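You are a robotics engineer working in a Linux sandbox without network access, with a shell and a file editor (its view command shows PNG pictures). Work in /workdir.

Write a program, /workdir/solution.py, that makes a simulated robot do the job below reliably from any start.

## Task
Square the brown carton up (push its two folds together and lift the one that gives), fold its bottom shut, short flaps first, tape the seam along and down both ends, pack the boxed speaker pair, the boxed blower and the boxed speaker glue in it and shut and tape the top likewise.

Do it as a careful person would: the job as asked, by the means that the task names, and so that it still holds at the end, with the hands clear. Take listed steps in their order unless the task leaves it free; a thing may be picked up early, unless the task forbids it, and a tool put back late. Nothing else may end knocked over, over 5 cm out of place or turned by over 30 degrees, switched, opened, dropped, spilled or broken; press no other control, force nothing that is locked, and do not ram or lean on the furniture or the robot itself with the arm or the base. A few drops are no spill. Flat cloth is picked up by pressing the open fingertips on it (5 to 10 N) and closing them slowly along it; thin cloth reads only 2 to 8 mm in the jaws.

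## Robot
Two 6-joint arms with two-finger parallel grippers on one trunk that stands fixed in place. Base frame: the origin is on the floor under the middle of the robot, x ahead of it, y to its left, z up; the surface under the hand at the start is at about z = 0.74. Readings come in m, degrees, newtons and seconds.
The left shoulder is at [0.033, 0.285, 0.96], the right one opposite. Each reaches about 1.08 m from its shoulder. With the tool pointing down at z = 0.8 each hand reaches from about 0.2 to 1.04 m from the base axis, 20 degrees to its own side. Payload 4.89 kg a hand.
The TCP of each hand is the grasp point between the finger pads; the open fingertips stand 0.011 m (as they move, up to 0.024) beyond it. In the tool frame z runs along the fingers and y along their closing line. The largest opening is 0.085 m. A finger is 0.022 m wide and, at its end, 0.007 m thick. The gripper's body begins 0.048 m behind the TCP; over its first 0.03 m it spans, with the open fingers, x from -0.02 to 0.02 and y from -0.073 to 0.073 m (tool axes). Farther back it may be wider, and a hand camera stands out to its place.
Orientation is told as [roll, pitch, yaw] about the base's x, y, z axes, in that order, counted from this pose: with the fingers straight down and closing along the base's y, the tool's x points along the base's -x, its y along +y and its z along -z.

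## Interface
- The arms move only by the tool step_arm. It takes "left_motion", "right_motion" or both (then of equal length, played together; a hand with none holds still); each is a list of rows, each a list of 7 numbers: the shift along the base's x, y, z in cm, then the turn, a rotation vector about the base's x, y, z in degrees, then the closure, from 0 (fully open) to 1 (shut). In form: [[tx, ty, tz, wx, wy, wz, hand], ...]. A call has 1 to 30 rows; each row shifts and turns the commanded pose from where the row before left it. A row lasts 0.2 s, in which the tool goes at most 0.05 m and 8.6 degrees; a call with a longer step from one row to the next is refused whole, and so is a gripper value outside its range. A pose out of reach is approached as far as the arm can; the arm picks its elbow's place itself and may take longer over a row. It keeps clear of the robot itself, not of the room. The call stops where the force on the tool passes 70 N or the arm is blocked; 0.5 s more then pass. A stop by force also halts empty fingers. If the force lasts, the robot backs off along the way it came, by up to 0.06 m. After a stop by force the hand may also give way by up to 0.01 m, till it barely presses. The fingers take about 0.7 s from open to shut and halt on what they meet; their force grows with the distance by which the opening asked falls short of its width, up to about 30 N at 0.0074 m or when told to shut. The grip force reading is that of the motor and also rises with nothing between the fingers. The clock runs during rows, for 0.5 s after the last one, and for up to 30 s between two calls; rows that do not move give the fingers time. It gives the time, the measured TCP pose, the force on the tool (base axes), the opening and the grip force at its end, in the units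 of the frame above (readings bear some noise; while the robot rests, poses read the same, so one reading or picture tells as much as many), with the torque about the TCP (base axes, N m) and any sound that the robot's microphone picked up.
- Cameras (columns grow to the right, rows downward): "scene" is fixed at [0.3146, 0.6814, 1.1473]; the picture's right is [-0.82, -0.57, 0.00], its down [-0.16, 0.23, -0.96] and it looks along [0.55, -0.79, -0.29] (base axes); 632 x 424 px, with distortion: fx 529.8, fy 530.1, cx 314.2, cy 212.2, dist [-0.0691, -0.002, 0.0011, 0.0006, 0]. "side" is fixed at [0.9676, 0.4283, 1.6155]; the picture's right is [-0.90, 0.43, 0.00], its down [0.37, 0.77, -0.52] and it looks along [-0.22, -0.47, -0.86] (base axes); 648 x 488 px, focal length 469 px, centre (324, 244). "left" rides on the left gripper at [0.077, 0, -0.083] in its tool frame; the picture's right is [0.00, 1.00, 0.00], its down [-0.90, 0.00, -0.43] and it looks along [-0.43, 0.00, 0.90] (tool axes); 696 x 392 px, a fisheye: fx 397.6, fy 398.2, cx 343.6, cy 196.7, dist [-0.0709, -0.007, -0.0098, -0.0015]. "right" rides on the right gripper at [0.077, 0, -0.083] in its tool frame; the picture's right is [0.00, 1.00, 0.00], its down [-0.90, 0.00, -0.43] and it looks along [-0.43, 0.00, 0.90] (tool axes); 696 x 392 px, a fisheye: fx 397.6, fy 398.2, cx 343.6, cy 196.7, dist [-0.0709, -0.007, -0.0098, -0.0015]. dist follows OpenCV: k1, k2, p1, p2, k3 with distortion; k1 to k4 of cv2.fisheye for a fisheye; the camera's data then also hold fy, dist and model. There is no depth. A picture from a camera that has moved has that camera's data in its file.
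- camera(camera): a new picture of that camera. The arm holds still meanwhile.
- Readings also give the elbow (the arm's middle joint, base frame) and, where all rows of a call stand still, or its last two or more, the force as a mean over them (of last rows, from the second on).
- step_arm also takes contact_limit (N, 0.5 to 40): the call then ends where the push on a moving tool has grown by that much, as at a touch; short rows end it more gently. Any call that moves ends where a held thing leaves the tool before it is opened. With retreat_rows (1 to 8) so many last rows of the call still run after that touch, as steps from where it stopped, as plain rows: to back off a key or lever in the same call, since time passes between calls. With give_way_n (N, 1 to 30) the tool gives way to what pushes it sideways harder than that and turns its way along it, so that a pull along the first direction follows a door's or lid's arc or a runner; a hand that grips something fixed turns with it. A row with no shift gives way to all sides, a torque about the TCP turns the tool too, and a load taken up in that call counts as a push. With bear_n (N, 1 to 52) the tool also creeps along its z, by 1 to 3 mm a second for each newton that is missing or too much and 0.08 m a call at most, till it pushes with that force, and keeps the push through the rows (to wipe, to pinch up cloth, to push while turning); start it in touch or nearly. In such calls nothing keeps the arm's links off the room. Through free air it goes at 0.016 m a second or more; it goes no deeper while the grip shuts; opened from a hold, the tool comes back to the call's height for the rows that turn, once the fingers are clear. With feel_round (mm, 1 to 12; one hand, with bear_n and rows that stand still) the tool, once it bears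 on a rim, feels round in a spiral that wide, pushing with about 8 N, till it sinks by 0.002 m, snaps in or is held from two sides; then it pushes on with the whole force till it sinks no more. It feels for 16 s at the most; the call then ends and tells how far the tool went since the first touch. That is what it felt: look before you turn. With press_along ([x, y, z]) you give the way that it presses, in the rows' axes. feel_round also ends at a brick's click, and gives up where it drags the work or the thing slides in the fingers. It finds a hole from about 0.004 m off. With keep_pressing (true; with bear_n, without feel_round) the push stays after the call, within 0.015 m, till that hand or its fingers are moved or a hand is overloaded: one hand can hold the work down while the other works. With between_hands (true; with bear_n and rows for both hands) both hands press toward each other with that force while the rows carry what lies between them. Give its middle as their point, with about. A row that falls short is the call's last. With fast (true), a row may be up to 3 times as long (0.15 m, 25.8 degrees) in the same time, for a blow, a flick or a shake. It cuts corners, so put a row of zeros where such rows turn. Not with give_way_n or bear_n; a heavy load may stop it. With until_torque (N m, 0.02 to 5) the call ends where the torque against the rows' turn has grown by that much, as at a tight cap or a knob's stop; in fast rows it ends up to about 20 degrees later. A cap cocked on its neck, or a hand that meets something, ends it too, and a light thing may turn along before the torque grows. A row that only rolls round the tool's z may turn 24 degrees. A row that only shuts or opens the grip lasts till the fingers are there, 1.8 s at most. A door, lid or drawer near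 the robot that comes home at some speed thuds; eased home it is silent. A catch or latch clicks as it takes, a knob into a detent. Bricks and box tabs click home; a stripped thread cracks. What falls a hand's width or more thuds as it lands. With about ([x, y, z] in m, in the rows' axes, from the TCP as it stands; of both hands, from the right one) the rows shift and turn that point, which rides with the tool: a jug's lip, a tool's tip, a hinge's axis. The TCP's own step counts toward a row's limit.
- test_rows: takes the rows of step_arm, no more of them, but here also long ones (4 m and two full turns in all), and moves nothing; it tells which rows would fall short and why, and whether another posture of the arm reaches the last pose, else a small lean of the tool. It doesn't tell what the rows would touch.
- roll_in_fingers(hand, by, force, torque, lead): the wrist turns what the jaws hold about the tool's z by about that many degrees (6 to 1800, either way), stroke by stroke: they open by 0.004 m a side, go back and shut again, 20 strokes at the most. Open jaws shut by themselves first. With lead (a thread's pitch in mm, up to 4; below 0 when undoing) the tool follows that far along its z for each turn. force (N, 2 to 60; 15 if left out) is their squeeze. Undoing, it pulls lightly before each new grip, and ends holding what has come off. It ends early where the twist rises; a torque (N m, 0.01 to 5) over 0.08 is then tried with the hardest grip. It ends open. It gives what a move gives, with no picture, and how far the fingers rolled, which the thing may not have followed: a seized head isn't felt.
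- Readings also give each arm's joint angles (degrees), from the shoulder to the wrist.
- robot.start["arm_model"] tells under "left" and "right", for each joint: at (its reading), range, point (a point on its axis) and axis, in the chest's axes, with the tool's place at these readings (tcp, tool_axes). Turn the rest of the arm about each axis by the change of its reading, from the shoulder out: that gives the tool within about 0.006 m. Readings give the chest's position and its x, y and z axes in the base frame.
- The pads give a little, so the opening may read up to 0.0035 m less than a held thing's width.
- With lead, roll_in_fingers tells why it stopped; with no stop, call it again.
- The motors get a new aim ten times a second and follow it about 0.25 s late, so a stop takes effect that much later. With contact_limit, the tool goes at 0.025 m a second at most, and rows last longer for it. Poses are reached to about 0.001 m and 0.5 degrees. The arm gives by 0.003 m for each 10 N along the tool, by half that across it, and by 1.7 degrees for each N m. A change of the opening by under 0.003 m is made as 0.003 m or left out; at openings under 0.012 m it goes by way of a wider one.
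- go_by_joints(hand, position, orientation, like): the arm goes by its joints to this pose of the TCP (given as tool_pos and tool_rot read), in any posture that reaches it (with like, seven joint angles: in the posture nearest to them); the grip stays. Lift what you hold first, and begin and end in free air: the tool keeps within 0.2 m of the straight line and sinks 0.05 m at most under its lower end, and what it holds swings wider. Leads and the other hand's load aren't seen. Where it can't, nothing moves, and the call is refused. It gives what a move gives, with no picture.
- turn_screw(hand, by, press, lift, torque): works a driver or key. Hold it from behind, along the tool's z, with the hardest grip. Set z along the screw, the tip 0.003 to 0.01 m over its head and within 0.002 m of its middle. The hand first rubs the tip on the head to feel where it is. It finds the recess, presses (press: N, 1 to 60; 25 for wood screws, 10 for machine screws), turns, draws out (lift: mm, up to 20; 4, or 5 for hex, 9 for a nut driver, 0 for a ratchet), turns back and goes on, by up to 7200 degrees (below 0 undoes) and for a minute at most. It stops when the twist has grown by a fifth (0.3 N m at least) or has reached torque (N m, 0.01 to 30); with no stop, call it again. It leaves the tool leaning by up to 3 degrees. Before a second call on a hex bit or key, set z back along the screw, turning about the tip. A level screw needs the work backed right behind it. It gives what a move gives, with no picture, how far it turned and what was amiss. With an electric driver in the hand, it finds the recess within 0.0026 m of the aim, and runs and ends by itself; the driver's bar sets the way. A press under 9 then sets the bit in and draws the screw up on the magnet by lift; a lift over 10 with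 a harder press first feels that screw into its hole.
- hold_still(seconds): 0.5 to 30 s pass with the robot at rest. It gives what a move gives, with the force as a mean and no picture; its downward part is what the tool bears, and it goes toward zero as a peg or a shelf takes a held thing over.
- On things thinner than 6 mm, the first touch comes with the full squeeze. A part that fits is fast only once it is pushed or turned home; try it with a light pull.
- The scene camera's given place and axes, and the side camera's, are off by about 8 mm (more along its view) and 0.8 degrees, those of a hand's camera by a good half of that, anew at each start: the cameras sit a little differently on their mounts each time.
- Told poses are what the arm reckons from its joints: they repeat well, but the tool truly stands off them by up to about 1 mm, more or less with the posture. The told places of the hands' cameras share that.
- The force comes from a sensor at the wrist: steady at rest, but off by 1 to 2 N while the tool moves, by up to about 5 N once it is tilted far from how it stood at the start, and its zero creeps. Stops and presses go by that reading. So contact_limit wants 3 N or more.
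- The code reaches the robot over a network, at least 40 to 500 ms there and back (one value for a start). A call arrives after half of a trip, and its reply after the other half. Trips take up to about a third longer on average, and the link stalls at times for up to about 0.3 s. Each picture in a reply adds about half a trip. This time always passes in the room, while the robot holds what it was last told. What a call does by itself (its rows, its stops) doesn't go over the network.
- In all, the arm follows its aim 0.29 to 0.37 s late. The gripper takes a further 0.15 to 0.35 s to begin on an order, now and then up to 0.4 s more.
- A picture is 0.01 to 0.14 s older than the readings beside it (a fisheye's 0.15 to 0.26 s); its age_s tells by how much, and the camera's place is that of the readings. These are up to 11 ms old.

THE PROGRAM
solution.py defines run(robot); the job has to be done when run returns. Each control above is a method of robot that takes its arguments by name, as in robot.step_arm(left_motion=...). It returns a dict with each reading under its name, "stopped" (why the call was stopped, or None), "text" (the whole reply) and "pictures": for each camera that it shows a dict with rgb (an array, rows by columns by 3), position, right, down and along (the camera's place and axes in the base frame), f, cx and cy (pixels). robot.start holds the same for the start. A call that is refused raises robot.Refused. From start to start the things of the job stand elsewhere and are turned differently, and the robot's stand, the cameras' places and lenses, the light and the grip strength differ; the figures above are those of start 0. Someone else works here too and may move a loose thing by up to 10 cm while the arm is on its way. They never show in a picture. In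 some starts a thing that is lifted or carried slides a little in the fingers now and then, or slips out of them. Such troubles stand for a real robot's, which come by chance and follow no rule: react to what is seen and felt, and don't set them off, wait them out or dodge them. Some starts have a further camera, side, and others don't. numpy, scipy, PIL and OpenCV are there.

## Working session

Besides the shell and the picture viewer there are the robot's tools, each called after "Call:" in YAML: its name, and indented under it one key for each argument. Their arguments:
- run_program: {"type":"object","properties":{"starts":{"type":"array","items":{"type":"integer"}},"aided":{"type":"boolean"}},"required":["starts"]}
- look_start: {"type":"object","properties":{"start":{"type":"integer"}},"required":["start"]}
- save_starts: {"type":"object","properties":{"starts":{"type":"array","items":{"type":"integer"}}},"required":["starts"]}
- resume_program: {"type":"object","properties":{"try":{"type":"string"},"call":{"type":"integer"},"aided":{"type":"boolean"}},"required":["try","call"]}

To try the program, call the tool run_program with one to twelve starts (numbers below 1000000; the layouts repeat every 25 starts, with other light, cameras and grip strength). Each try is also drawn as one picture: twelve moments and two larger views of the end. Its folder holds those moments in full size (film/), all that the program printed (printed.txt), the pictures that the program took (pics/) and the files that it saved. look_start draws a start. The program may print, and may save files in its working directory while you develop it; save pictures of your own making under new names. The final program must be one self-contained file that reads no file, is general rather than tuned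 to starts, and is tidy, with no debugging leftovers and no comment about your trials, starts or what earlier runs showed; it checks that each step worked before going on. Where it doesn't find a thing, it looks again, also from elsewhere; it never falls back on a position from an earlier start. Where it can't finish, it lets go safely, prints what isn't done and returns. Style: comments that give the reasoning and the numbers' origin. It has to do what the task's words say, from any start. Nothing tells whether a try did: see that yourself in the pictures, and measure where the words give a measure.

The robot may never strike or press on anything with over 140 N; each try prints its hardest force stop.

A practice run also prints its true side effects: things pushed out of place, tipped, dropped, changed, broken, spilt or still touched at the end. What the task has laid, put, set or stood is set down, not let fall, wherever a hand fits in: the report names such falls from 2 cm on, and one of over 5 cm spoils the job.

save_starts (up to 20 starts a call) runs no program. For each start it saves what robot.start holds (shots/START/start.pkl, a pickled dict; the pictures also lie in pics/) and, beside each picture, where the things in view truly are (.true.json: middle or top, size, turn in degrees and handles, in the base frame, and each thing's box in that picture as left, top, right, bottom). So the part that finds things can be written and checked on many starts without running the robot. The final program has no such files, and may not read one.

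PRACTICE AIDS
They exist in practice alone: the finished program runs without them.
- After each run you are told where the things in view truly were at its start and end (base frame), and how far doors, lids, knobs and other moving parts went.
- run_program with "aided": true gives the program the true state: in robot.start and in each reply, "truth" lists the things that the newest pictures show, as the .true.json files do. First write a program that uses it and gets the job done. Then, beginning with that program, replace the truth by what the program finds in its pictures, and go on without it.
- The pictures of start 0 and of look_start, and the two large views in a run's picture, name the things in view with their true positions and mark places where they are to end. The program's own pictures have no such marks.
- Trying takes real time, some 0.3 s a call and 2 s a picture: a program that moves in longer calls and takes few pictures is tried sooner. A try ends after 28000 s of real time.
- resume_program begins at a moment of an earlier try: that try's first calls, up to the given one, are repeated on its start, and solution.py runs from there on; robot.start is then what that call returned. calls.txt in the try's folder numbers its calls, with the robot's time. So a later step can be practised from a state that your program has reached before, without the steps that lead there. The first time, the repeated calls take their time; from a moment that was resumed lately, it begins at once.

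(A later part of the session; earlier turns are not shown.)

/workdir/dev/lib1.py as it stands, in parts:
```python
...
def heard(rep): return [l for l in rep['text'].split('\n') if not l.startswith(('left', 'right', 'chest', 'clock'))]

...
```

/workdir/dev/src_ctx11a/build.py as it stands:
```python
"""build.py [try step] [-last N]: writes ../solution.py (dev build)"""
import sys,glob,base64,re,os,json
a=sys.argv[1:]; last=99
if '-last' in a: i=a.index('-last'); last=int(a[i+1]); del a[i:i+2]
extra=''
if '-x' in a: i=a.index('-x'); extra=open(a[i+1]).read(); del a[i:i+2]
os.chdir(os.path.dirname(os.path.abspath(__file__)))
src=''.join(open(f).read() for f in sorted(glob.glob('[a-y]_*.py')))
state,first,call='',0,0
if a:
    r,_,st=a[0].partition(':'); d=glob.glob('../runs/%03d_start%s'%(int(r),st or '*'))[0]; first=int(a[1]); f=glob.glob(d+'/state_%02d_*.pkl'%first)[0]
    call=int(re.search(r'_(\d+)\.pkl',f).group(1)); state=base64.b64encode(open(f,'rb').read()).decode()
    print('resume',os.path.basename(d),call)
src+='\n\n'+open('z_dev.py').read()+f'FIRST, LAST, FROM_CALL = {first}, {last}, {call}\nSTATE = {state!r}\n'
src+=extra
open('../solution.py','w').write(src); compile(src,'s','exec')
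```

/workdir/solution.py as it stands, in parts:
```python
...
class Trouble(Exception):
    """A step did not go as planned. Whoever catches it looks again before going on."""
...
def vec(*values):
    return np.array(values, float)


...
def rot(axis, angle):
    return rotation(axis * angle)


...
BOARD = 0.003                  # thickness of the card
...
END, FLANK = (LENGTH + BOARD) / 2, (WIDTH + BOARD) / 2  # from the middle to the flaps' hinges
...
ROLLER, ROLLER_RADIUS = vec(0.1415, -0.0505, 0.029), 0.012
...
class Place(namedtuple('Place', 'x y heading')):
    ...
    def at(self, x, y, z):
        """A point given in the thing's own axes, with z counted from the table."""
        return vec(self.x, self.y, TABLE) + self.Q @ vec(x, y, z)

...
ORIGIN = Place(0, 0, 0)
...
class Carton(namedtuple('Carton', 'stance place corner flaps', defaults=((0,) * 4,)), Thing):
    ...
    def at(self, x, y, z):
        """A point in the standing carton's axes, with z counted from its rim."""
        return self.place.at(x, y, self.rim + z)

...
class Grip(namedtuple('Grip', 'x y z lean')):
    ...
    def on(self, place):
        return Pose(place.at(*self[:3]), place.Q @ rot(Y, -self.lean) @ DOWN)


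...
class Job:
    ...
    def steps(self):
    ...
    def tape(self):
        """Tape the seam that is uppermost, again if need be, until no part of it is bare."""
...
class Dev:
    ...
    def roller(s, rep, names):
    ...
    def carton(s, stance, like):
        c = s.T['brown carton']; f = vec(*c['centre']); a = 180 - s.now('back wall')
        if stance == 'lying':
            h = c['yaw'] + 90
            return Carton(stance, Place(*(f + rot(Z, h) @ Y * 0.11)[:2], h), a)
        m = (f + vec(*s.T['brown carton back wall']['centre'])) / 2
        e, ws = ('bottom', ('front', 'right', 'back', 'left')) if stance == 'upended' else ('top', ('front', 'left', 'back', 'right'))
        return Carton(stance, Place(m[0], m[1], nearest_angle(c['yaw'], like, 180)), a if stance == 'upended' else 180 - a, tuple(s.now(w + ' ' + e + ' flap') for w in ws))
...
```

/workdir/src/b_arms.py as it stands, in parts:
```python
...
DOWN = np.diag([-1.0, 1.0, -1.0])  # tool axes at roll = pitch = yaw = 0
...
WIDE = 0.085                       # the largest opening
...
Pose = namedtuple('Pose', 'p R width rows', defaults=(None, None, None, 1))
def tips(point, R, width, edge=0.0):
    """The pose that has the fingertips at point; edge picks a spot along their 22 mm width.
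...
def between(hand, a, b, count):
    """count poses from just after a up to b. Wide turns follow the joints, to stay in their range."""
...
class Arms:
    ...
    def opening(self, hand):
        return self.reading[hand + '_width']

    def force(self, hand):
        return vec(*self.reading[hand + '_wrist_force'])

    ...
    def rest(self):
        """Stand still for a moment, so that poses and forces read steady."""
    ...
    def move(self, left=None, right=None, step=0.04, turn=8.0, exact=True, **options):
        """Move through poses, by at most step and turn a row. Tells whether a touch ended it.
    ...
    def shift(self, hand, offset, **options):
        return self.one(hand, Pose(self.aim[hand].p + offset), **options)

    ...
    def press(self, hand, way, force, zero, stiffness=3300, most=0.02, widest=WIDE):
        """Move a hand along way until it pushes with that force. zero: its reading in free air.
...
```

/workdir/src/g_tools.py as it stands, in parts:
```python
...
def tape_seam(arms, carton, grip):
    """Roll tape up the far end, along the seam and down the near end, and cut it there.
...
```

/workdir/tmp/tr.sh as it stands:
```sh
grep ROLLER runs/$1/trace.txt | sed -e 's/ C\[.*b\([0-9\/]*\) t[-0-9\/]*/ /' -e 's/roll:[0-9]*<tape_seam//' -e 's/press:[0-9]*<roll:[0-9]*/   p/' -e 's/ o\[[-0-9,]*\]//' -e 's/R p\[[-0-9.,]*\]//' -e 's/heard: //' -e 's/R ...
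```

Call:
run_program:
  starts: [84,90,60,75]
  aided: true

```text
start 84: the program ran to its end; ended at 1082 s after 578 calls; force stops 0; side effects: none; picture: runs/081_start84/film.png
truly, at the start (base frame, m): brown carton middle [0.842, -0.074, 0.742], turned -116.0 degrees; boxed speaker pair middle [0.95, 0.233, 0.755], turned -80.0 degrees; brown carton inside top [0.802, -0.055, 0.818], turned -116.0 degrees; boxed blower middle [0.799, 0.193, 0.755], turned -79.0 degrees; boxed speaker glue middle [0.652, 0.038, 0.758], turned -104.0 degrees; brown carton right bottom flap middle [0.684, -0.202, 0.744], turned to -0.0 degrees (shut 90.0, open 0.0); brown carton back bottom flap middle [0.696, -0.169, 0.751], turned to 0.0 degrees (shut 90.0, open 0.0); brown carton back wall middle [0.776, -0.209, 0.751], turned to 178.0 degrees (shut 90.0, open 0.0); brown carton back top flap middle [0.855, -0.248, 0.751], turned to 0.0 degrees (shut 90.0, open 0.0); brown carton front bottom flap middle [0.763, -0.035, 0.742], turned to 0.0 degrees (shut 90.0, open 0.0); brown carton left bottom flap middle [0.782, -0.005, 0.748], turned to 0.0 degrees (shut 90.0, open 0.0); brown carton left wall middle [0.858, -0.043, 0.748], turned to 2.0 degrees (shut 90.0, open 0.0)
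truly, at the end (base frame, m): brown carton middle [0.667, -0.123, 0.866], turned -19.0 degrees; boxed speaker pair middle [0.922, 0.239, 0.755], turned -80.0 degrees; brown carton inside top [0.691, -0.05, 0.911], turned -19.0 degrees; boxed blower middle [0.799, 0.193, 0.755], turned -79.0 degrees; boxed speaker glue middle [0.663, 0.188, 0.758], turned -104.0 degrees; brown carton left bottom flap middle [0.624, -0.029, 0.912], turned to 91.2 degrees (shut 90.0, open 0.0); brown carton left wall middle [0.588, -0.015, 0.866], turned to 87.5 degrees (shut 90.0, open 0.0); brown carton back bottom flap middle [0.71, -0.016, 0.917], turned to 90.3 degrees (shut 90.0, open 0.0); brown carton front bottom flap middle [0.679, -0.087, 0.917], turned to 90.1 degrees (shut 90.0, open 0.0); brown carton back wall middle [0.722, 0.021, 0.866], turned to 92.5 degrees (shut 90.0, open 0.0); brown carton left top flap middle [0.588, -0.015, 0.782], turned to 0.0 degrees (shut 90.0, open 0.0); brown carton back top flap middle [0.722, 0.019, 0.778], turned to 2.0 degrees (shut 90.0, open 0.0); brown carton front top flap middle [0.667, -0.123, 0.778], turned to -0.2 degrees (shut 90.0, open 0.0)
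truly, parts that move: brown carton right bottom flap turns from 90 (shut) to 0 (open) degrees: -0 at the start, -0 to 100.4 on the way, 90 at the end; brown carton back bottom flap turns from 90 (shut) to 0 (open) degrees: 0 at the start, -0.7 to 90.5 on the way, 90.3 at the end; brown carton back wall turns from 90 (shut) to 0 (open) degrees: 178 at the start, 45 to 178 on the way, 92.5 at the end; brown carton back top flap turns from 90 (shut) to 0 (open) degrees: 0 at the start, 0 to 2.8 on the way, 2 at the end; brown carton front bottom flap turns from 90 (shut) to 0 (open) degrees: 0 at the start, -1.5 to 90.3 on the way, 90.1 at the end; brown carton left bottom flap turns from 90 (shut) to 0 (open) degrees: 0 at the start, 0 to 166 on the way, 91.2 at the end; brown carton left wall turns from 90 (shut) to 0 (open) degrees: 2 at the start, 2 to 135 on the way, 87.5 at the end; brown carton right wall turns from 90 (shut) to 0 (open) degrees: 2 at the start, 2 to 135 on the way, 87.5 at the end
[22] table (0 0.600 0.440) C (0.891 0.024 -26.2) G (0.919 -0.552 -1.8)
[192] grip tape gun (-0.055 -0.018 0.026 40.9) was (-0.054 -0.018 0.028 33) true (-0.057 -0.017 0.027 41.1)
No tape yet on the near end
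[294] grip tape gun (-0.055 -0.018 0.026 40.1) was (-0.054 -0.018 0.028 33) true (-0.057 -0.017 0.026 40.4)
No tape yet on the near end
[394] grip tape gun (-0.055 -0.018 0.026 40.5) was (-0.054 -0.018 0.028 33) true (-0.056 -0.018 0.026 40.5)
No tape yet on the near end
[493] grip tape gun (-0.054 -0.018 0.025 39.6) was (-0.054 -0.018 0.028 33) true (-0.055 -0.017 0.025 39.5)
No tape yet on the near end
[578] FAILED the tape does not go on (tape:1770)
[578] 0@0 1@22 2@63 3@114 4@139 5@147 6@181 t=1082 C[0.667,-0.123,0.866] y-19 t90 a88 b90/90/90/91 t-0/0/2/-0

start 90: the program ran to its end; ended at 519 s after 291 calls; force stops 0; side effects: none; picture: runs/081_start90/film.png
truly, at the start (base frame, m): brown carton middle [0.806, -0.23, 0.742], turned -70.0 degrees; boxed speaker pair middle [0.879, 0.196, 0.755], turned -34.0 degrees; brown carton inside top [0.764, -0.245, 0.818], turned -70.0 degrees; boxed blower middle [0.714, 0.029, 0.755], turned -89.0 degrees; boxed speaker glue middle [0.866, 0.059, 0.758], turned -107.0 degrees; brown carton front bottom flap middle [0.722, -0.26, 0.742], turned to 0.0 degrees (shut 90.0, open 0.0); brown carton left bottom flap middle [0.714, -0.225, 0.748], turned to 0.0 degrees (shut 90.0, open 0.0); brown carton back bottom flap middle [0.773, -0.401, 0.751], turned to 0.0 degrees (shut 90.0, open 0.0); brown carton left wall middle [0.794, -0.197, 0.748], turned to 2.0 degrees (shut 90.0, open 0.0); brown carton back wall middle [0.856, -0.371, 0.751], turned to 178.0 degrees (shut 90.0, open 0.0); brown carton left top flap middle [0.874, -0.168, 0.748], turned to 0.0 degrees (shut 90.0, open 0.0); brown carton front top flap middle [0.889, -0.2, 0.742], turned to 0.0 degrees (shut 90.0, open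 0.0); brown carton back top flap middle [0.94, -0.341, 0.751], turned to 0.0 degrees (shut 90.0, open 0.0); red tape gun middle [0.869, -0.578, 0.769], turned 12.0 degrees
truly, at the end (base frame, m): brown carton middle [0.7, -0.123, 0.866], turned -17.0 degrees; boxed speaker pair middle [0.919, 0.248, 0.755], turned -33.0 degrees; brown carton inside top [0.723, -0.05, 0.911], turned -17.0 degrees; boxed blower middle [0.711, 0.187, 0.755], turned -88.0 degrees; boxed speaker glue middle [0.829, 0.189, 0.758], turned -107.0 degrees; brown carton left bottom flap middle [0.655, -0.031, 0.913], turned to 90.2 degrees (shut 90.0, open 0.0); brown carton left wall middle [0.619, -0.018, 0.866], turned to 87.4 degrees (shut 90.0, open 0.0); brown carton back bottom flap middle [0.74, -0.015, 0.917], turned to 90.3 degrees (shut 90.0, open 0.0); brown carton front bottom flap middle [0.711, -0.087, 0.917], turned to 90.2 degrees (shut 90.0, open 0.0); brown carton back wall middle [0.752, 0.021, 0.866], turned to 92.6 degrees (shut 90.0, open 0.0); brown carton right bottom flap middle [0.797, -0.072, 0.913], turned to 90.0 degrees (shut 90.0, open 0.0); brown carton left top flap middle [0.619, -0.018, 0.782], turned to 0.0 degrees (shut 90.0, open 0.0); brown carton back top flap middle [0.751, 0.02, 0.778], turned to 1.7 degrees (shut 90.0, open 0.0); brown carton right wall middle [0.832, -0.085, 0.866], turned to 87.4 degrees (shut 90.0, open 0.0); brown carton front top flap middle [0.7, -0.123, 0.778], turned to 1.0 degrees (shut 90.0, open 0.0)
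truly, parts that move: brown carton front bottom flap turns from 90 (shut) to 0 (open) degrees: 0 at the start, -1.5 to 90.3 on the way, 90.2 at the end; brown carton left bottom flap turns from 90 (shut) to 0 (open) degrees: 0 at the start, -0.1 to 162.9 on the way, 90.2 at the end; brown carton back bottom flap turns from 90 (shut) to 0 (open) degrees: 0 at the start, -0.9 to 90.4 on the way, 90.3 at the end; brown carton left wall turns from 90 (shut) to 0 (open) degrees: 2 at the start, 2 to 135 on the way, 87.4 at the end; brown carton back wall turns from 90 (shut) to 0 (open) degrees: 178 at the start, 45 to 178 on the way, 92.6 at the end; brown carton left top flap turns from 90 (shut) to 0 (open) degrees: 0 at the start, 0 to 0 on the way, 0 at the end; brown carton front top flap turns from 90 (shut) to 0 (open) degrees: 0 at the start, 0 to 1.7 on the way, 1 at the end; brown carton back top flap turns from 90 (shut) to 0 (open) degrees: 0 at the start, 0 to 2.7 on the way, 1.7 at the end
[22] table (0 0.640 0.390) C (0.769 -0.127 19.9) G (0.870 -0.576 12.7)
[206] grip tape gun (-0.055 -0.018 0.025 39.5) was (-0.054 -0.018 0.028 33) true (-0.055 -0.017 0.026 39.9)
[210] find (upended (0.724 -0.054 -17.3) 86.4 (87.7 84.8 53.7 90.5)) n 3 OFF (-1.7 -1.5 0.706) STATE 87.6 (49.7 88.7 52.8 90.2)
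[291] 0@0 1@22 2@79 3@127 4@152 5@160 6@195 t=519 C[0.7,-0.123,0.866] y-17 t90 a87 b90/90/90/90 t1/0/2/-0

start 60: the program ran to its end; ended at 669 s after 304 calls; force stops 0; side effects: none; picture: runs/081_start60/film.png
truly, at the start (base frame, m): brown carton middle [0.84, -0.265, 0.742], turned -90.0 degrees; boxed speaker pair middle [1.034, 0.076, 0.755], turned 88.0 degrees; brown carton inside top [0.796, -0.266, 0.818], turned -90.0 degrees; boxed blower middle [0.878, -0.032, 0.755], turned -148.0 degrees; boxed speaker glue middle [0.762, -0.08, 0.758], turned -115.0 degrees; brown carton back bottom flap middle [0.753, -0.416, 0.751], turned to 0.0 degrees (shut 90.0, open 0.0); brown carton right bottom flap middle [0.757, -0.451, 0.744], turned to -0.0 degrees (shut 90.0, open 0.0); brown carton front bottom flap middle [0.752, -0.266, 0.742], turned to 0.0 degrees (shut 90.0, open 0.0); brown carton left bottom flap middle [0.755, -0.231, 0.748], turned to 0.0 degrees (shut 90.0, open 0.0); brown carton back wall middle [0.842, -0.415, 0.751], turned to 178.0 degrees (shut 90.0, open 0.0); brown carton left wall middle [0.84, -0.23, 0.748], turned to 2.0 degrees (shut 90.0, open 0.0)
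truly, at the end (base frame, m): brown carton middle [0.717, -0.129, 0.866], turned -18.0 degrees; boxed speaker pair middle [0.914, 0.225, 0.755], turned 88.0 degrees; brown carton inside top [0.741, -0.056, 0.911], turned -18.0 degrees; boxed blower middle [0.801, 0.254, 0.755], turned -148.0 degrees; boxed speaker glue middle [0.71, 0.188, 0.758], turned -115.0 degrees; brown carton left bottom flap middle [0.673, -0.036, 0.913], turned to 90.9 degrees (shut 90.0, open 0.0); brown carton left wall middle [0.637, -0.023, 0.866], turned to 87.4 degrees (shut 90.0, open 0.0); brown carton back bottom flap middle [0.758, -0.021, 0.917], turned to 90.3 degrees (shut 90.0, open 0.0); brown carton front bottom flap middle [0.729, -0.093, 0.917], turned to 90.2 degrees (shut 90.0, open 0.0); brown carton back wall middle [0.77, 0.015, 0.866], turned to 92.6 degrees (shut 90.0, open 0.0); brown carton left top flap middle [0.637, -0.023, 0.782], turned to 0.0 degrees (shut 90.0, open 0.0); brown carton back top flap middle [0.77, 0.014, 0.778], turned to 2.0 degrees (shut 90.0, open 0.0); brown carton front top flap middle [0.717, -0.129, 0.778], turned to 0.7 degrees (shut 90.0, open 0.0)
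truly, parts that move: brown carton back bottom flap turns from 90 (shut) to 0 (open) degrees: 0 at the start, -1 to 90.4 on the way, 90.3 at the end; brown carton right bottom flap turns from 90 (shut) to 0 (open) degrees: -0 at the start, -0 to 101.1 on the way, 90 at the end; brown carton front bottom flap turns from 90 (shut) to 0 (open) degrees: 0 at the start, -1.5 to 90.3 on the way, 90.2 at the end; brown carton left bottom flap turns from 90 (shut) to 0 (open) degrees: 0 at the start, 0 to 161.9 on the way, 90.9 at the end; brown carton back wall turns from 90 (shut) to 0 (open) degrees: 178 at the start, 45 to 178 on the way, 92.6 at the end; brown carton left wall turns from 90 (shut) to 0 (open) degrees: 2 at the start, 2 to 135 on the way, 87.4 at the end; brown carton back top flap turns from 90 (shut) to 0 (open) degrees: 0 at the start, 0 to 2.3 on the way, 2 at the end; brown carton left top flap turns from 90 (shut) to 0 (open) degrees: 0 at the start, 0 to 0 on the way, 0 at the end
[22] table (0 0.650 0.330) C (0.840 -0.156 0.533) G (0.864 -0.677 12.0)
[213] grip tape gun (-0.053 -0.018 0.025 40.7) was (-0.054 -0.018 0.028 33) true (-0.054 -0.017 0.026 40.9)
[304] 0@0 1@22 2@83 3@132 4@159 5@167 6@202 t=669 C[0.717,-0.129,0.866] y-18 t90 a87 b90/90/90/91 t1/0/2/-0

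start 75: the program ran to its end; ended at 843 s after 399 calls; force stops 0; side effects: none; picture: runs/081_start75/film.png
truly, at the start (base frame, m): brown carton middle [0.784, -0.113, 0.742], turned -94.0 degrees; boxed speaker pair middle [0.91, 0.213, 0.755], turned -120.0 degrees; brown carton inside top [0.739, -0.11, 0.818], turned -94.0 degrees; boxed blower middle [0.737, 0.059, 0.755], turned 18.0 degrees; boxed speaker glue middle [0.832, 0.089, 0.758], turned -99.0 degrees; brown carton right bottom flap middle [0.688, -0.292, 0.744], turned to -0.0 degrees (shut 90.0, open 0.0); brown carton back bottom flap middle [0.686, -0.257, 0.751], turned to 0.0 degrees (shut 90.0, open 0.0); brown carton right wall middle [0.772, -0.298, 0.744], turned to 2.0 degrees (shut 90.0, open 0.0); brown carton back wall middle [0.775, -0.262, 0.751], turned to 178.0 degrees (shut 90.0, open 0.0); brown carton front bottom flap middle [0.695, -0.107, 0.742], turned to 0.0 degrees (shut 90.0, open 0.0); brown carton right top flap middle [0.857, -0.303, 0.744], turned to -0.0 degrees (shut 90.0, open 0.0); brown carton back top flap middle [0.863, -0.268, 0.751], turned to 0.0 degrees (shut 90.0, open 0.0); brown carton left bottom flap middle [0.701, -0.072, 0.748], turned to 0.0 degrees (shut 90.0, open 0.0); brown carton left wall middle [0.786, -0.078, 0.748], turned to 2.0 degrees (shut 90.0, open 0.0); brown carton front top flap middle [0.873, -0.118, 0.742], turned to 0.0 degrees (shut 90.0, open 0.0); brown carton left top flap middle [0.871, -0.083, 0.748], turned to 0.0 degrees (shut 90.0, open 0.0)
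truly, at the end (base frame, m): brown carton middle [0.71, -0.127, 0.866], turned -18.0 degrees; boxed speaker pair middle [0.932, 0.288, 0.755], turned -120.0 degrees; brown carton inside top [0.734, -0.054, 0.911], turned -18.0 degrees; boxed blower middle [0.724, 0.185, 0.755], turned 18.0 degrees; boxed speaker glue middle [0.832, 0.179, 0.758], turned -99.0 degrees; brown carton left bottom flap middle [0.663, -0.029, 0.911], turned to 93.7 degrees (shut 90.0, open 0.0); brown carton left wall middle [0.626, -0.018, 0.866], turned to 91.6 degrees (shut 90.0, open 0.0); brown carton back bottom flap middle [0.742, -0.016, 0.917], turned to 90.3 degrees (shut 90.0, open 0.0); brown carton front bottom flap middle [0.722, -0.091, 0.917], turned to 90.1 degrees (shut 90.0, open 0.0); brown carton back wall middle [0.754, 0.02, 0.866], turned to 88.4 degrees (shut 90.0, open 0.0); brown carton right bottom flap middle [0.802, -0.077, 0.913], turned to 90.0 degrees (shut 90.0, open 0.0); brown carton left top flap middle [0.626, -0.018, 0.782], turned to 0.0 degrees (shut 90.0, open 0.0); brown carton back top flap middle [0.754, 0.019, 0.778], turned to 1.7 degrees (shut 90.0, open 0.0); brown carton right wall middle [0.839, -0.088, 0.866], turned to 91.6 degrees (shut 90.0, open 0.0); brown carton front top flap middle [0.71, -0.127, 0.778], turned to 0.2 degrees (shut 90.0, open 0.0); brown carton right top flap middle [0.839, -0.088, 0.782], turned to -0.0 degrees (shut 90.0, open 0.0)
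truly, parts that move: brown carton right bottom flap turns from 90 (shut) to 0 (open) degrees: -0 at the start, -0 to 99.1 on the way, 90 at the end; brown carton back bottom flap turns from 90 (shut) to 0 (open) degrees: 0 at the start, -0.1 to 90.5 on the way, 90.3 at the end; brown carton right wall turns from 90 (shut) to 0 (open) degrees: 2 at the start, 2 to 135 on the way, 91.6 at the end; brown carton back wall turns from 90 (shut) to 0 (open) degrees: 178 at the start, 45 to 178 on the way, 88.4 at the end; brown carton front bottom flap turns from 90 (shut) to 0 (open) degrees: 0 at the start, -0.1 to 90.3 on the way, 90.1 at the end; brown carton right top flap turns from 90 (shut) to 0 (open) degrees: -0 at the start, -0 to -0 on the way, -0 at the end; brown carton back top flap turns from 90 (shut) to 0 (open) degrees: 0 at the start, -0.3 to 2.3 on the way, 1.7 at the end; brown carton left bottom flap turns from 90 (shut) to 0 (open) degrees: 0 at the start, 0 to 161.6 on the way, 93.7 at the end
[22] table (0 0.640 0.440) C (0.791 -0.003 -3.7) G (0.966 -0.545 0.626)
[196] grip tape gun (-0.056 -0.018 0.027 41.0) was (-0.054 -0.018 0.028 33) true (-0.057 -0.018 0.026 41.0)
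[279] at run_tape:1779 tape_seam:1523 C[0.71,-0.127,0.866] y-18 t90 a92 b90/90/90/94 t2/0/2/-0
Trouble: the tape was not heard to part
No tape yet on the seam and the near end
[310] grip tape gun (-0.054 -0.018 0.026 40.4) was (-0.054 -0.018 0.028 33) true (-0.055 -0.018 0.026 40.2)
[399] 0@0 1@22 2@79 3@116 4@140 5@148 6@185 t=843 C[0.71,-0.127,0.866] y-18 t90 a92 b90/90/90/94 t0/0/2/-0
```

```bash
cd /workdir; for s in 84; do echo == $s; sh tmp/tr.sh 081_start$s | head -90; done
```

```text
== 84
213 :1479 F[2,0,-7] w0.022 [126,-1,-45] seam +0 lean 40.9/40.9 gz 26/26 gf 25
214 p F[3,0,-6] w0.022 rip [126,-3,-45] seam +0 lean 40.4/40.9 gz 25/26 gf 25
215 p F[4,0,-6] w0.022 [124,-3,-45] seam +0 lean 40.5/40.9 gz 26/26 gf 25
216 :1479 F[3,-1,-7] w0.022 rip [126,-4,-33] seam +0 lean 40.3/40.9 gz 26/26 gf 25
217 p F[4,-1,-6] w0.022 [125,-4,-32] seam +0 lean 40.3/40.9 gz 26/26 gf 25
218 :1479 F[3,-1,-7] w0.022 [126,-4,-19] seam -0 lean 40.4/40.9 gz 26/26 gf 26
219 p F[4,-1,-6] w0.022 [126,-4,-18] seam -0 lean 40.4/40.9 gz 26/26 gf 25
220 :1479 F[4,-1,-7] w0.023 rip [126,-5,-5] seam -0 lean 39.9/40.9 gz 26/26 gf 25
221 :1484 F[1,0,-5] w0.023 rip [122,-4,6] seam +0 lean 40.2/40.9 gz 26/26 gf 25
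222 :1486 F[-2,1,-2] w0.022 [103,-3,14] seam +0 lean 40.1/40.9 gz 25/26 gf 24
223 :1488 F[-1,1,-1] w0.022 [92,-4,14] seam +0 lean 40.1/40.9 gz 26/26 gf 25
224 p F[0,1,-1] w0.022 [92,-4,14] seam +0 lean 40.1/40.9 gz 26/26 gf 24
225 p F[-1,0,3] w0.022 [92,-4,14] seam +0 lean 40.1/40.9 gz 26/26 gf 25
226 p F[-1,0,1] w0.022 [92,-4,14] seam +0 lean 40.2/40.9 gz 25/26 gf 24
227 :1488 F[-1,1,1] w0.022 rip,rip [49,-4,14] seam +1 lean 40.1/40.9 gz 26/26 gf 25
228 :1488 F[0,1,1] w0.022 rip [10,-5,14] seam +1 lean 40.2/40.9 gz 25/26 gf 25
236 :1498 F[0,1,0] w0.022 rip [-17,-7,14] seam +2 lean 40.1/40.9 gz 26/26 gf 24
237 :1498 F[-2,1,-3] w0.022 rip,rip [-46,-9,13] seam +2 lean 39.4/40.9 gz 26/26 gf 25
238 p F[-3,1,-2] w0.022 [-45,-9,14] seam +2 lean 39.4/40.9 gz 26/26 gf 25
239 p F[-3,1,-1] w0.022 [-45,-8,14] seam +2 lean 39.9/40.9 gz 26/26 gf 25
240 :1498 F[-3,1,-3] w0.022 rip [-70,-11,14] seam +2 lean 39.1/40.9 gz 26/26 gf 24
241 p F[-3,1,-3] w0.022 [-71,-11,13] seam +2 lean 39.1/40.9 gz 26/26 gf 25
242 p F[-3,1,-1] w0.022 [-69,-11,14] seam +2 lean 39.1/40.9 gz 26/26 gf 24
243 :1498 F[-2,1,-3] w0.022 rip,rip [-99,-10,13] seam +3 lean 39.7/40.9 gz 26/26 gf 25
244 p F[-3,1,-2] w0.022 [-99,-8,15] seam +3 lean 40.1/40.9 gz 25/26 gf 25
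245 p F[-3,1,-2] w0.022 [-99,-10,14] seam +3 lean 39.4/40.9 gz 26/26 gf 24
246 :1500 F[-4,2,-1] w0.022 [-115,-8,13] seam +3 lean 39.9/40.9 gz 26/26 gf 25
247 :1501 F[-3,1,-8] w0.022 [-127,-15,-6] seam +3 lean 38.1/40.9 gz 26/26 gf 24
248 :1502 F[-2,1,-8] w0.022 [-127,-14,-5] seam +3 lean 38.4/40.9 gz 26/26 gf 25
250 :1508 F[-5,2,-7] w0.022 [-126,-14,-12] seam +3 lean 38.2/40.9 gz 26/26 gf 25
251 p F[-8,3,-7] w0.022 [-126,-17,-15] seam +3 lean 37.3/40.9 gz 27/26 gf 25
252 :1508 F[-8,2,-7] w0.022 [-127,-17,-25] seam +3 lean 37.3/40.9 gz 26/26 gf 24
253 :1508 F[-8,3,-6] w0.022 [-127,-18,-32] seam +3 lean 37.2/40.9 gz 26/26 gf 25
254 :1508 F[-8,3,-6] w0.022 [-127,-18,-37] seam +3 lean 37.1/40.9 gz 26/26 gf 25
255 :1508 F[-7,3,-7] w0.022 [-127,-18,-40] seam +3 lean 37.3/40.9 gz 26/26 gf 25
256 p F[-8,3,-6] w0.022 [-125,-17,-40] seam +3 lean 37.4/40.9 gz 26/26 gf 25
257 :1508 F[-8,3,-7] w0.022 [-125,-17,-45] seam +3 lean 37.4/40.9 gz 26/26 gf 25
258 :1508 F[-8,3,-7] w0.022 [-127,-17,-50] seam +3 lean 37.2/40.9 gz 26/26 gf 25
259 :1508 F[-8,3,-7] w0.022 [-126,-17,-52] seam +3 lean 37.1/40.9 gz 26/26 gf 25
260 :1515 F[-2,1,-7] w0.022 [-129,-19,-49] seam +3 lean 37.3/40.9 gz 26/26 gf 24
261 :1515 F[-3,1,-7] w0.022 snap [-129,-19,-48] seam +3 lean 36.9/40.9 gz 26/26 gf 25
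315 :1479 F[2,0,-7] w0.022 [125,-1,-46] seam -0 lean 39.9/40.1 gz 25/26 gf 25
316 p F[4,0,-6] w0.022 rip [125,-3,-46] seam -0 lean 39.4/40.1 gz 25/26 gf 25
317 p F[4,0,-6] w0.022 [126,-2,-47] seam -0 lean 39.6/40.1 gz 25/26 gf 25
318 :1479 F[3,-1,-7] w0.022 rip [126,-2,-34] seam -0 lean 39.8/40.1 gz 25/26 gf 25
319 p F[4,-1,-6] w0.022 [127,-3,-33] seam -1 lean 39.4/40.1 gz 25/26 gf 25
320 :1479 F[4,-1,-7] w0.023 [126,-3,-20] seam -0 lean 39.5/40.1 gz 25/26 gf 25
321 :1479 F[4,-1,-7] w0.023 rip [125,-2,-6] seam -0 lean 39.9/40.1 gz 25/26 gf 25
322 :1484 F[1,1,-4] w0.023 rip [121,-3,6] seam -0 lean 39.3/40.1 gz 25/26 gf 25
323 :1486 F[1,1,-1] w0.022 [115,-1,12] seam -0 lean 40.0/40.1 gz 25/26 gf 24
324 :1488 F[-1,1,-1] w0.022 [93,-4,14] seam -0 lean 39.2/40.1 gz 25/26 gf 24
325 p F[-1,1,2] w0.022 [94,-4,14] seam -0 lean 39.3/40.1 gz 25/26 gf 25
326 :1488 F[-1,1,3] w0.022 rip,rip [48,-5,14] seam +1 lean 39.2/40.1 gz 26/26 gf 25
327 p F[-1,1,1] w0.022 [48,-5,14] seam +1 lean 39.3/40.1 gz 26/26 gf 25
328 :1488 F[-1,1,1] w0.022 rip [9,-5,14] seam +1 lean 39.2/40.1 gz 26/26 gf 25
337 :1498 F[0,1,0] w0.022 rip [-18,-9,14] seam +2 lean 38.3/40.1 gz 25/26 gf 25
338 :1498 F[-2,1,-3] w0.022 rip,rip [-46,-9,13] seam +2 lean 38.4/40.1 gz 26/26 gf 25
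339 p F[-2,1,-2] w0.022 [-46,-10,14] seam +2 lean 38.2/40.1 gz 26/26 gf 25
340 p F[-2,1,-1] w0.022 [-47,-9,13] seam +2 lean 38.6/40.1 gz 25/26 gf 25
341 :1498 F[-2,1,-3] w0.022 rip [-72,-10,13] seam +3 lean 38.5/40.1 gz 26/26 gf 25
342 p F[-3,1,-2] w0.022 [-71,-11,14] seam +3 lean 38.0/40.1 gz 26/26 gf 24
343 :1498 F[-1,1,-3] w0.022 rip,rip [-102,-11,12] seam +3 lean 38.3/40.1 gz 26/26 gf 25
344 p F[-2,1,-3] w0.022 [-102,-11,12] seam +3 lean 38.3/40.1 gz 26/26 gf 25
345 p F[-2,1,-1] w0.022 [-100,-11,14] seam +3 lean 38.2/40.1 gz 25/26 gf 25
346 :1500 F[-8,4,-3] w0.022 [-120,-10,8] seam +3 lean 38.0/40.1 gz 26/26 gf 25
347 :1501 F[-2,1,-7] w0.022 [-128,-13,-3] seam +4 lean 37.7/40.1 gz 26/26 gf 24
348 :1502 F[-3,1,-8] w0.022 [-129,-12,-6] seam +4 lean 37.8/40.1 gz 26/26 gf 25
350 :1508 F[-4,2,-7] w0.022 [-126,-13,-12] seam +3 lean 37.8/40.1 gz 25/26 gf 25
351 p F[-8,3,-7] w0.022 [-126,-15,-17] seam +3 lean 37.0/40.1 gz 25/26 gf 25
352 :1508 F[-7,2,-7] w0.022 [-126,-15,-26] seam +3 lean 37.1/40.1 gz 25/26 gf 25
353 p F[-9,3,-6] w0.022 [-126,-14,-28] seam +3 lean 36.9/40.1 gz 26/26 gf 25
354 :1508 F[-8,3,-7] w0.022 [-126,-14,-36] seam +4 lean 36.9/40.1 gz 26/26 gf 24
355 :1508 F[-9,4,-6] w0.022 [-125,-16,-38] seam +3 lean 36.4/40.1 gz 26/26 gf 25
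356 :1508 F[-8,3,-7] w0.022 [-125,-16,-42] seam +3 lean 36.4/40.1 gz 26/26 gf 25
357 :1508 F[-8,4,-6] w0.022 [-126,-15,-48] seam +3 lean 36.9/40.1 gz 25/26 gf 25
358 :1508 F[-8,3,-7] w0.022 [-126,-16,-52] seam +3 lean 36.3/40.1 gz 26/26 gf 25
359 :1508 F[-8,3,-7] w0.022 [-126,-16,-56] seam +3 lean 36.3/40.1 gz 26/26 gf 25
360 :1515 F[-2,1,-7] w0.022 [-128,-16,-50] seam +3 lean 36.7/40.1 gz 25/26 gf 25
361 :1515 F[-4,2,-8] w0.022 snap [-129,-17,-50] seam +3 lean 36.5/40.1 gz 25/26 gf 25
415 :1479 F[2,0,-6] w0.022 [125,0,-46] seam -1 lean 40.4/40.5 gz 25/26 gf 24
416 p F[3,0,-6] w0.022 rip [125,-1,-46] seam -1 lean 40.0/40.5 gz 25/26 gf 25
417 p F[4,0,-6] w0.022 [125,0,-46] seam -1 lean 40.1/40.5 gz 26/26 gf 25
418 :1479 F[3,-1,-7] w0.022 rip [126,-2,-33] seam -1 lean 39.7/40.5 gz 25/26 gf 25
419 p F[4,-1,-6] w0.022 [125,0,-33] seam -1 lean 40.3/40.5 gz 25/26 gf 25
420 :1479 F[4,-1,-7] w0.023 [126,-1,-20] seam -1 lean 40.0/40.5 gz 26/26 gf 24
421 :1479 F[3,-1,-7] w0.023 rip [126,-1,-6] seam -1 lean 39.9/40.5 gz 26/26 gf 25
422 :1484 F[2,0,-3] w0.023 rip [120,-1,6] seam -1 lean 40.0/40.5 gz 25/26 gf 25
423 :1486 F[-2,1,-2] w0.022 [109,-1,13] seam -0 lean 40.1/40.5 gz 25/26 gf 25
424 :1488 F[-1,1,1] w0.022 [93,-2,14] seam -0 lean 39.7/40.5 gz 26/26 gf 25
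425 :1488 F[-1,1,1] w0.022 rip,rip [48,-5,13] seam +1 lean 39.1/40.5 gz 25/26 gf 25
```

```bash
cd /workdir; for s in 75 90 60; do echo == $s; sh tmp/tr.sh 081_start$s | grep -v " p F" | head -24; done
```

```text
== 75
218 :1479 F[3,0,-6] w0.022 [127,1,-52] seam +0 lean 41.6/41.0 gz 27/27 gf 27
222 :1479 F[5,-2,-8] w0.022 rip [125,0,-40] seam +0 lean 41.7/41.0 gz 27/27 gf 28
223 :1479 F[5,-2,-8] w0.022 rip [126,1,-26] seam +0 lean 41.9/41.0 gz 27/27 gf 28
224 :1479 F[4,-2,-8] w0.022 rip [125,0,-12] seam +0 lean 41.7/41.0 gz 27/27 gf 28
225 :1484 F[5,-2,-8] w0.022 [127,-2,-3] seam +0 lean 41.3/41.0 gz 27/27 gf 28
226 :1486 F[6,-2,-2] w0.022 rip [121,-1,6] seam +1 lean 41.6/41.0 gz 27/27 gf 28
227 :1488 F[9,-1,1] w0.024 [121,1,6] seam +0 lean 41.4/41.0 gz 27/27 gf 28
228 :1488 F[8,-1,6] w0.031 [117,-5,8] seam -0 lean 38.8/41.0 gz 28/27 gf 27
232 :1488 F[0,0,-2] w0.022 snap [4,-29,15] seam -1 lean 32.2/41.0 gz 28/27 gf 28
242 :1498 F[1,1,1] w0.022 [-17,-36,15] seam -0 lean 30.1/41.0 gz 29/27 gf 28
244 :1498 F[0,0,-4] w0.022 [-45,-35,14] seam +0 lean 29.8/41.0 gz 29/27 gf 28
248 :1498 F[0,0,-1] w0.022 [-68,-38,14] seam +0 lean 29.1/41.0 gz 29/27 gf 28
251 :1498 F[1,-1,0] w0.022 [-97,-38,13] seam +0 lean 29.1/41.0 gz 29/27 gf 27
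252 :1500 F[2,0,0] w0.022 [-111,-37,15] seam +0 lean 29.3/41.0 gz 29/27 gf 27
253 :1501 F[-4,2,2] w0.022 [-123,-40,7] seam +0 lean 28.6/41.0 gz 29/27 gf 28
254 :1502 F[-4,2,4] w0.022 [-123,-40,7] seam +0 lean 28.3/41.0 gz 29/27 gf 27
256 :1508 F[-7,4,6] w0.023 [-121,-41,8] seam -0 lean 27.4/41.0 gz 29/27 gf 28
258 :1508 F[-6,4,5] w0.024 [-119,-49,7] seam -0 lean 24.4/41.0 gz 30/27 gf 28
259 :1508 F[-5,2,5] w0.025 [-117,-55,8] seam -0 lean 22.3/41.0 gz 30/27 gf 28
260 :1508 F[-3,2,4] w0.026 [-117,-60,8] seam -0 lean 20.6/41.0 gz 29/27 gf 27
261 :1508 F[-5,3,4] w0.026 [-117,-60,8] seam -0 lean 20.1/41.0 gz 30/27 gf 28
262 :1508 F[-4,2,4] w0.026 [-116,-63,8] seam -0 lean 19.2/41.0 gz 29/27 gf 28
263 :1508 F[-5,3,5] w0.027 [-117,-65,8] seam -0 lean 18.0/41.0 gz 30/27 gf 28
264 :1508 F[-6,4,5] w0.027 [-117,-65,7] seam -0 lean 17.8/41.0 gz 29/27 gf 28
== 90
227 :1479 F[4,0,-2] w0.022 rip [127,1,-47] seam +0 lean 40.0/39.5 gz 25/25 gf 33
230 :1479 F[5,0,-3] w0.022 rip [126,-1,-33] seam +0 lean 39.3/39.5 gz 25/25 gf 33
232 :1479 F[6,-1,-4] w0.022 [127,-1,-20] seam +0 lean 39.4/39.5 gz 25/25 gf 32
233 :1479 F[6,-1,-4] w0.022 rip [125,-3,-5] seam +0 lean 38.8/39.5 gz 25/25 gf 33
234 :1484 F[5,0,-1] w0.022 rip [122,0,6] seam +0 lean 39.7/39.5 gz 25/25 gf 32
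235 :1486 F[0,1,3] w0.022 [104,0,13] seam +1 lean 39.2/39.5 gz 25/25 gf 32
236 :1488 F[1,2,3] w0.022 [92,0,13] seam +1 lean 39.3/39.5 gz 25/25 gf 33
237 :1488 F[0,1,5] w0.022 rip,rip [49,-1,13] seam +1 lean 39.3/39.5 gz 25/25 gf 33
238 :1488 F[0,1,5] w0.022 rip [10,-2,13] seam +2 lean 39.3/39.5 gz 25/25 gf 33
246 :1498 F[0,1,4] w0.022 rip [-17,-7,14] seam +3 lean 38.8/39.5 gz 25/25 gf 33
247 :1498 F[-1,2,2] w0.022 rip,rip [-45,-7,14] seam +3 lean 38.9/39.5 gz 25/25 gf 32
250 :1498 F[0,3,2] w0.022 rip [-71,-7,13] seam +4 lean 38.4/39.5 gz 25/25 gf 33
253 :1498 F[-1,3,4] w0.022 rip,rip [-99,-8,15] seam +4 lean 38.6/39.5 gz 25/25 gf 33
254 :1500 F[-5,4,4] w0.022 [-119,-6,9] seam +4 lean 38.8/39.5 gz 25/25 gf 34
255 :1501 F[-2,4,-2] w0.022 [-127,-9,-3] seam +4 lean 38.2/39.5 gz 25/25 gf 32
256 :1502 F[0,3,-2] w0.022 [-129,-8,-8] seam +5 lean 38.3/39.5 gz 25/25 gf 33
258 :1508 F[-3,4,-2] w0.022 [-127,-11,-12] seam +4 lean 37.7/39.5 gz 25/25 gf 33
260 :1508 F[-5,5,-2] w0.022 rip [-126,-12,-25] seam +4 lean 36.9/39.5 gz 25/25 gf 33
261 :1508 F[-5,5,-2] w0.022 [-127,-11,-34] seam +4 lean 37.4/39.5 gz 25/25 gf 32
263 :1508 F[-6,4,-1] w0.022 [-126,-11,-37] seam +4 lean 37.5/39.5 gz 25/25 gf 33
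264 :1508 F[-5,4,-2] w0.022 rip [-126,-11,-41] seam +4 lean 37.5/39.5 gz 25/25 gf 33
266 :1515 F[-1,3,-3] w0.022 [-130,-13,-38] seam +4 lean 36.4/39.5 gz 25/25 gf 33
267 :1515 F[-1,2,-3] w0.022 [-129,-13,-37] seam +4 lean 36.4/39.5 gz 25/25 gf 33
268 :1515 F[-3,3,-2] w0.022 [-130,-13,-37] seam +4 lean 36.4/39.5 gz 25/25 gf 32
== 60
236 :1479 F[0,-2,-2] w0.022 rip [127,-2,-45] seam +1 lean 40.6/40.7 gz 26/25 gf 21
240 :1479 F[3,-2,-2] w0.022 rip [126,-1,-33] seam +0 lean 40.8/40.7 gz 27/25 gf 20
242 :1479 F[4,-2,-2] w0.023 [127,-4,-20] seam +1 lean 40.0/40.7 gz 26/25 gf 21
243 :1479 F[2,-2,-2] w0.023 rip [125,-5,-6] seam +0 lean 39.8/40.7 gz 26/25 gf 21
244 :1484 F[2,-2,1] w0.023 rip [122,-2,6] seam +0 lean 40.2/40.7 gz 26/25 gf 21
245 :1486 F[-2,0,3] w0.022 [104,-1,13] seam +0 lean 40.3/40.7 gz 26/25 gf 21
246 :1488 F[-1,-1,5] w0.022 [90,-3,14] seam +0 lean 40.1/40.7 gz 26/25 gf 21
248 :1488 F[-1,-1,6] w0.022 rip,rip [50,-2,14] seam +1 lean 40.7/40.7 gz 26/25 gf 21
249 :1488 F[-1,0,5] w0.022 rip [10,-2,14] seam +1 lean 40.7/40.7 gz 26/25 gf 21
258 :1498 F[0,0,7] w0.022 rip [-14,-6,14] seam +3 lean 40.0/40.7 gz 27/25 gf 21
259 :1498 F[-1,-2,4] w0.022 rip,rip [-47,-8,14] seam +3 lean 39.8/40.7 gz 27/25 gf 21
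262 :1498 F[0,-2,6] w0.022 rip [-72,-8,13] seam +3 lean 39.7/40.7 gz 26/25 gf 20
266 :1498 F[0,-2,10] w0.022 rip,rip [-100,-8,13] seam +3 lean 39.8/40.7 gz 27/25 gf 21
267 :1500 F[-3,-1,10] w0.022 [-116,-7,11] seam +3 lean 40.3/40.7 gz 26/25 gf 20
268 :1501 F[-1,-2,4] w0.022 [-127,-9,-4] seam +3 lean 39.6/40.7 gz 26/25 gf 21
269 :1502 F[0,-2,4] w0.022 [-128,-11,-3] seam +3 lean 38.9/40.7 gz 26/25 gf 21
271 :1508 F[-3,-1,4] w0.022 [-127,-12,-10] seam +3 lean 38.8/40.7 gz 26/25 gf 21
273 :1508 F[-5,0,5] w0.022 rip [-127,-13,-23] seam +3 lean 38.1/40.7 gz 26/25 gf 21
275 :1508 F[-6,0,5] w0.022 [-126,-12,-33] seam +3 lean 38.3/40.7 gz 26/25 gf 21
276 :1508 F[-5,0,5] w0.022 [-127,-11,-35] seam +3 lean 38.7/40.7 gz 26/25 gf 21
277 :1508 F[-4,0,4] w0.022 rip [-127,-11,-39] seam +3 lean 38.7/40.7 gz 26/25 gf 21
279 :1515 F[-1,-1,2] w0.023 [-131,-14,-38] seam +3 lean 37.5/40.7 gz 26/25 gf 20
280 :1515 F[-1,-1,1] w0.023 [-132,-14,-38] seam +3 lean 37.7/40.7 gz 26/25 gf 21
281 :1515 F[-2,0,1] w0.023 [-132,-15,-37] seam +3 lean 37.4/40.7 gz 26/25 gf 21
```

```bash
cd /workdir/tmp; cat > e90.py <<'E'
from ed import *
between('g_tools.py','def tape_seam(arms, carton, grip):',None,'''def tape_seam(arms, carton, grip):
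    """Roll tape up the far end, along the seam and down the near end, and cut it there.

    The left hand holds the flaps shut and the carton still: first across the seam at the near
    end, then, once the tape holds the flaps, beside the roller's way. Tape takes about 4 N to
    stick, so the roller bears with 7, or with less if that begins to prise the fingers apart.
    """
    Q, tail, zeros, widest = carton.Q, -0.044, {}, arms.opening('right') + 0.0006

    def across_seam(z):
        return tips(carton.at(-0.055, 0, z), Q @ rot(Y, -25) @ DOWN, 0.08, 0.011)

    def beside_seam(y, z):
        return tips(carton.at(0, y, z), Q @ rot(X, -45) @ rot(Z, 90) @ DOWN, 0.08, -0.011)

    def hold_down(*poses):
        arms.move(left=list(poses[:-1]))
        zero = arms.force('left')
        arms.move(left=poses[-1], step=0.008)
        arms.press('left', -Z, 22, zero)

    def gun_at(x, z, tilt, y=0.0):
        """The roller at a point and across the seam, the nose down and swung outward by tilt."""
        axes = Q @ rot(Y, -tilt) @ np.column_stack([-Z, X, -Y])
        # Nose down, the gun's sag works itself out of the grip: by the near end that is 3.5 degrees,
        # or 12 mm at the roller, which is all the tape may lie off the seam. So steer against it.
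        y += np.interp(x, (-END, END), (0.012, 0.001))
        return Pose(carton.at(x, y, z) + axes @ (grip[:3] - ROLLER), axes @ grip.on(ORIGIN).R)

    def roll(x, z, tilt, way=None, stiffness=None, force=7):
        """Roll to a point, then bear along way. Gives how much further that took the roller."""
        if 'snap' in arms.heard:
            raise Trouble('the tape has parted too soon')
        arms.move(right=gun_at(x, z, tilt), step=0.005, turn=4)
        return 0.0 if way is None else arms.press('right', Q @ way, force, zeros[tilt], stiffness, widest)

    def take_zero(tilt):
        arms.rest()
        zeros[tilt] = arms.force('right')

    # The sensor's zero changes by up to 5 N with the tilt, so it is taken in free air at each.
    for tilt in (70, 62, 45, 20):
        arms.move(right=gun_at(0.05, 0.09, tilt, -0.25))
        take_zero(tilt)
    hold_down(across_seam(0.12), across_seam(0.075), across_seam(0.004))
    approach = [gun_at(0.15, 0.0, -5, -0.16), gun_at(0.15, -0.03, -5), gun_at(0.145, tail, -5)]
    arms.move(right=approach)
    take_zero(-5)

    arms.heard = ''
    x = END + ROLLER_RADIUS - 0.003
    for z in np.linspace(tail, -0.003, 4):
        x -= roll(x, z, -5, -X, 800)
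    if 'rip' not in arms.heard:
        arms.move(right=approach[1::-1], step=0.02)
        raise Trouble('no tape was heard to come off the roll')
    # The grip has given by some millimetres, so the way round the edge counts from the wall as
    # felt, and the roller rises until the edge no longer holds it back.
    roll(x, 0.007, -5)
    for z in np.arange(ROLLER_RADIUS, 0.03, 0.003):
        roll(x - 0.006, z, -5)
        if (arms.force('right') - zeros[-5]) @ Q @ X < 3.5:
            break
    for x in (x - 0.018, 0.05, 0.01):
        z -= roll(x, z, -5, -Z, 3000)
    # If the top is not felt at the height it has, the gun has slid along between the pads.
    grip, z = grip._replace(x=grip.x - z + ROLLER_RADIUS), ROLLER_RADIUS

    arms.move(left=across_seam(0.012)._replace(width=WIDE), step=0.005)
    arms.shift('left', 0.03 * Z)
    hold_down(Pose(arms.aim['left'].p + Q @ vec(0, 0.16, 0.02)), beside_seam(0.12, 0.05),
              beside_seam(0.055, 0.015), beside_seam(0.055, 0.003))

    # Tilted by 70 degrees the roll clears the rim while the roller goes down the near end, and
    # the wall's push has little leverage to prise the fingers apart.
    for x, tilt in ((-0.02, 20), (-0.05, 45), (-0.075, 62), (-END + 0.008, 70)):
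        z -= roll(x, z, tilt, -Z, 3000)
    x = -END - BOARD / 2 - ROLLER_RADIUS
    roll(x + 0.006, z - 0.001, 70)
    roll(x - 0.001, z - 0.006, 70)
    roll(x - 0.004, -0.004, 70)
    take_zero(70)  # now with the tape's pull
    # The grip gives, so the tail is measured by ear: the roll rips for every 2 cm, and three rips
    # take it halfway down the wall. Further down it would run onto the other seam's tail.
    rips = arms.heard.count('rip') + 3
    for z in (-0.008, -0.018, *np.arange(-0.026, -0.048, -0.004)):
        x += roll(x, z, 70, X, 1200, 6.5)
        if z < -0.02 and arms.heard.count('rip') >= rips:
            break

    # Tilting back brings the blade onto the tape.
    for tilt in range(40, 9, -3):
        roll(x - 0.005, z, tilt)
        if 'snap' in arms.heard:
            break
    arms.move(right=gun_at(x - 0.04, z, 45), step=0.01)
    arms.move(left=beside_seam(0.055, 0.015)._replace(width=WIDE), step=0.005)
    arms.move(left=beside_seam(0.17, 0.12))
    arms.move(right=[gun_at(-0.15, 0.05, 45, -0.04), gun_at(0.05, 0.05, 10, -0.22)])
    if 'snap' not in arms.heard:
        raise Trouble('the tape was not heard to part')


''')
between('b_arms.py','    def press(self, hand','    def squeeze','''    def press(self, hand, way, force, zero, stiffness=3300, widest=np.inf):
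        """Move a hand along way, by 2 cm at most, until it pushes with that force. Gives how far.

        zero is its reading in free air. The stiffness (N/m) is the arm's own unless what it pushes
        on gives more. It pushes no harder once its fingers are prised wider than widest.
        """
        gone, before = 0.0, np.inf
        for _ in range(12):
            missing = force + (self.force(hand) - zero) @ way
            if abs(missing) < max(1.2, 0.15 * force) or missing > 0 and self.opening(hand) > widest:
                return gone
            # While the force hardly grows, something soft is giving way: take longer steps.
            eager = 2 if 0.8 * before < missing else 1
            step, before = np.clip(eager * missing / stiffness, -0.005, 0.005), abs(missing)
            if gone + step > 0.02:
                break
            gone += step
            self.shift(hand, step * way, step=0.003)
        if missing > force / 2:
            raise Trouble(f'the {hand} hand found nothing to press on')
        return gone

''')
E
grep -n "most=\|\.press(" ../src/[a-y]*.py; python e90.py; cd ..; python src/build.py 81:84 6 -last 7; grep -n "^def run\|^class Job" solution.py
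```

```text
../src/b_arms.py:247:    def press(self, hand, way, force, zero, stiffness=3300, most=0.02, widest=WIDE):
../src/f_fold.py:194:    arms.press('right', -Z, 18, zero)
../src/f_fold.py:195:    arms.press('left', -Z, 15, fold('left'))
../src/f_fold.py:197:    arms.press('right', -Z, 10, fold('right'))
../src/g_tools.py:176:        arms.press('left', -Z, 22, zero)
../src/g_tools.py:186:        return 0.0 if way is None else arms.press('right', Q @ way, force, zeros[tilt], stiffness, widest=widest)
resume 081_start84 181
1641:class Job:
1884:def run(robot):
2011:def run(robot):
```

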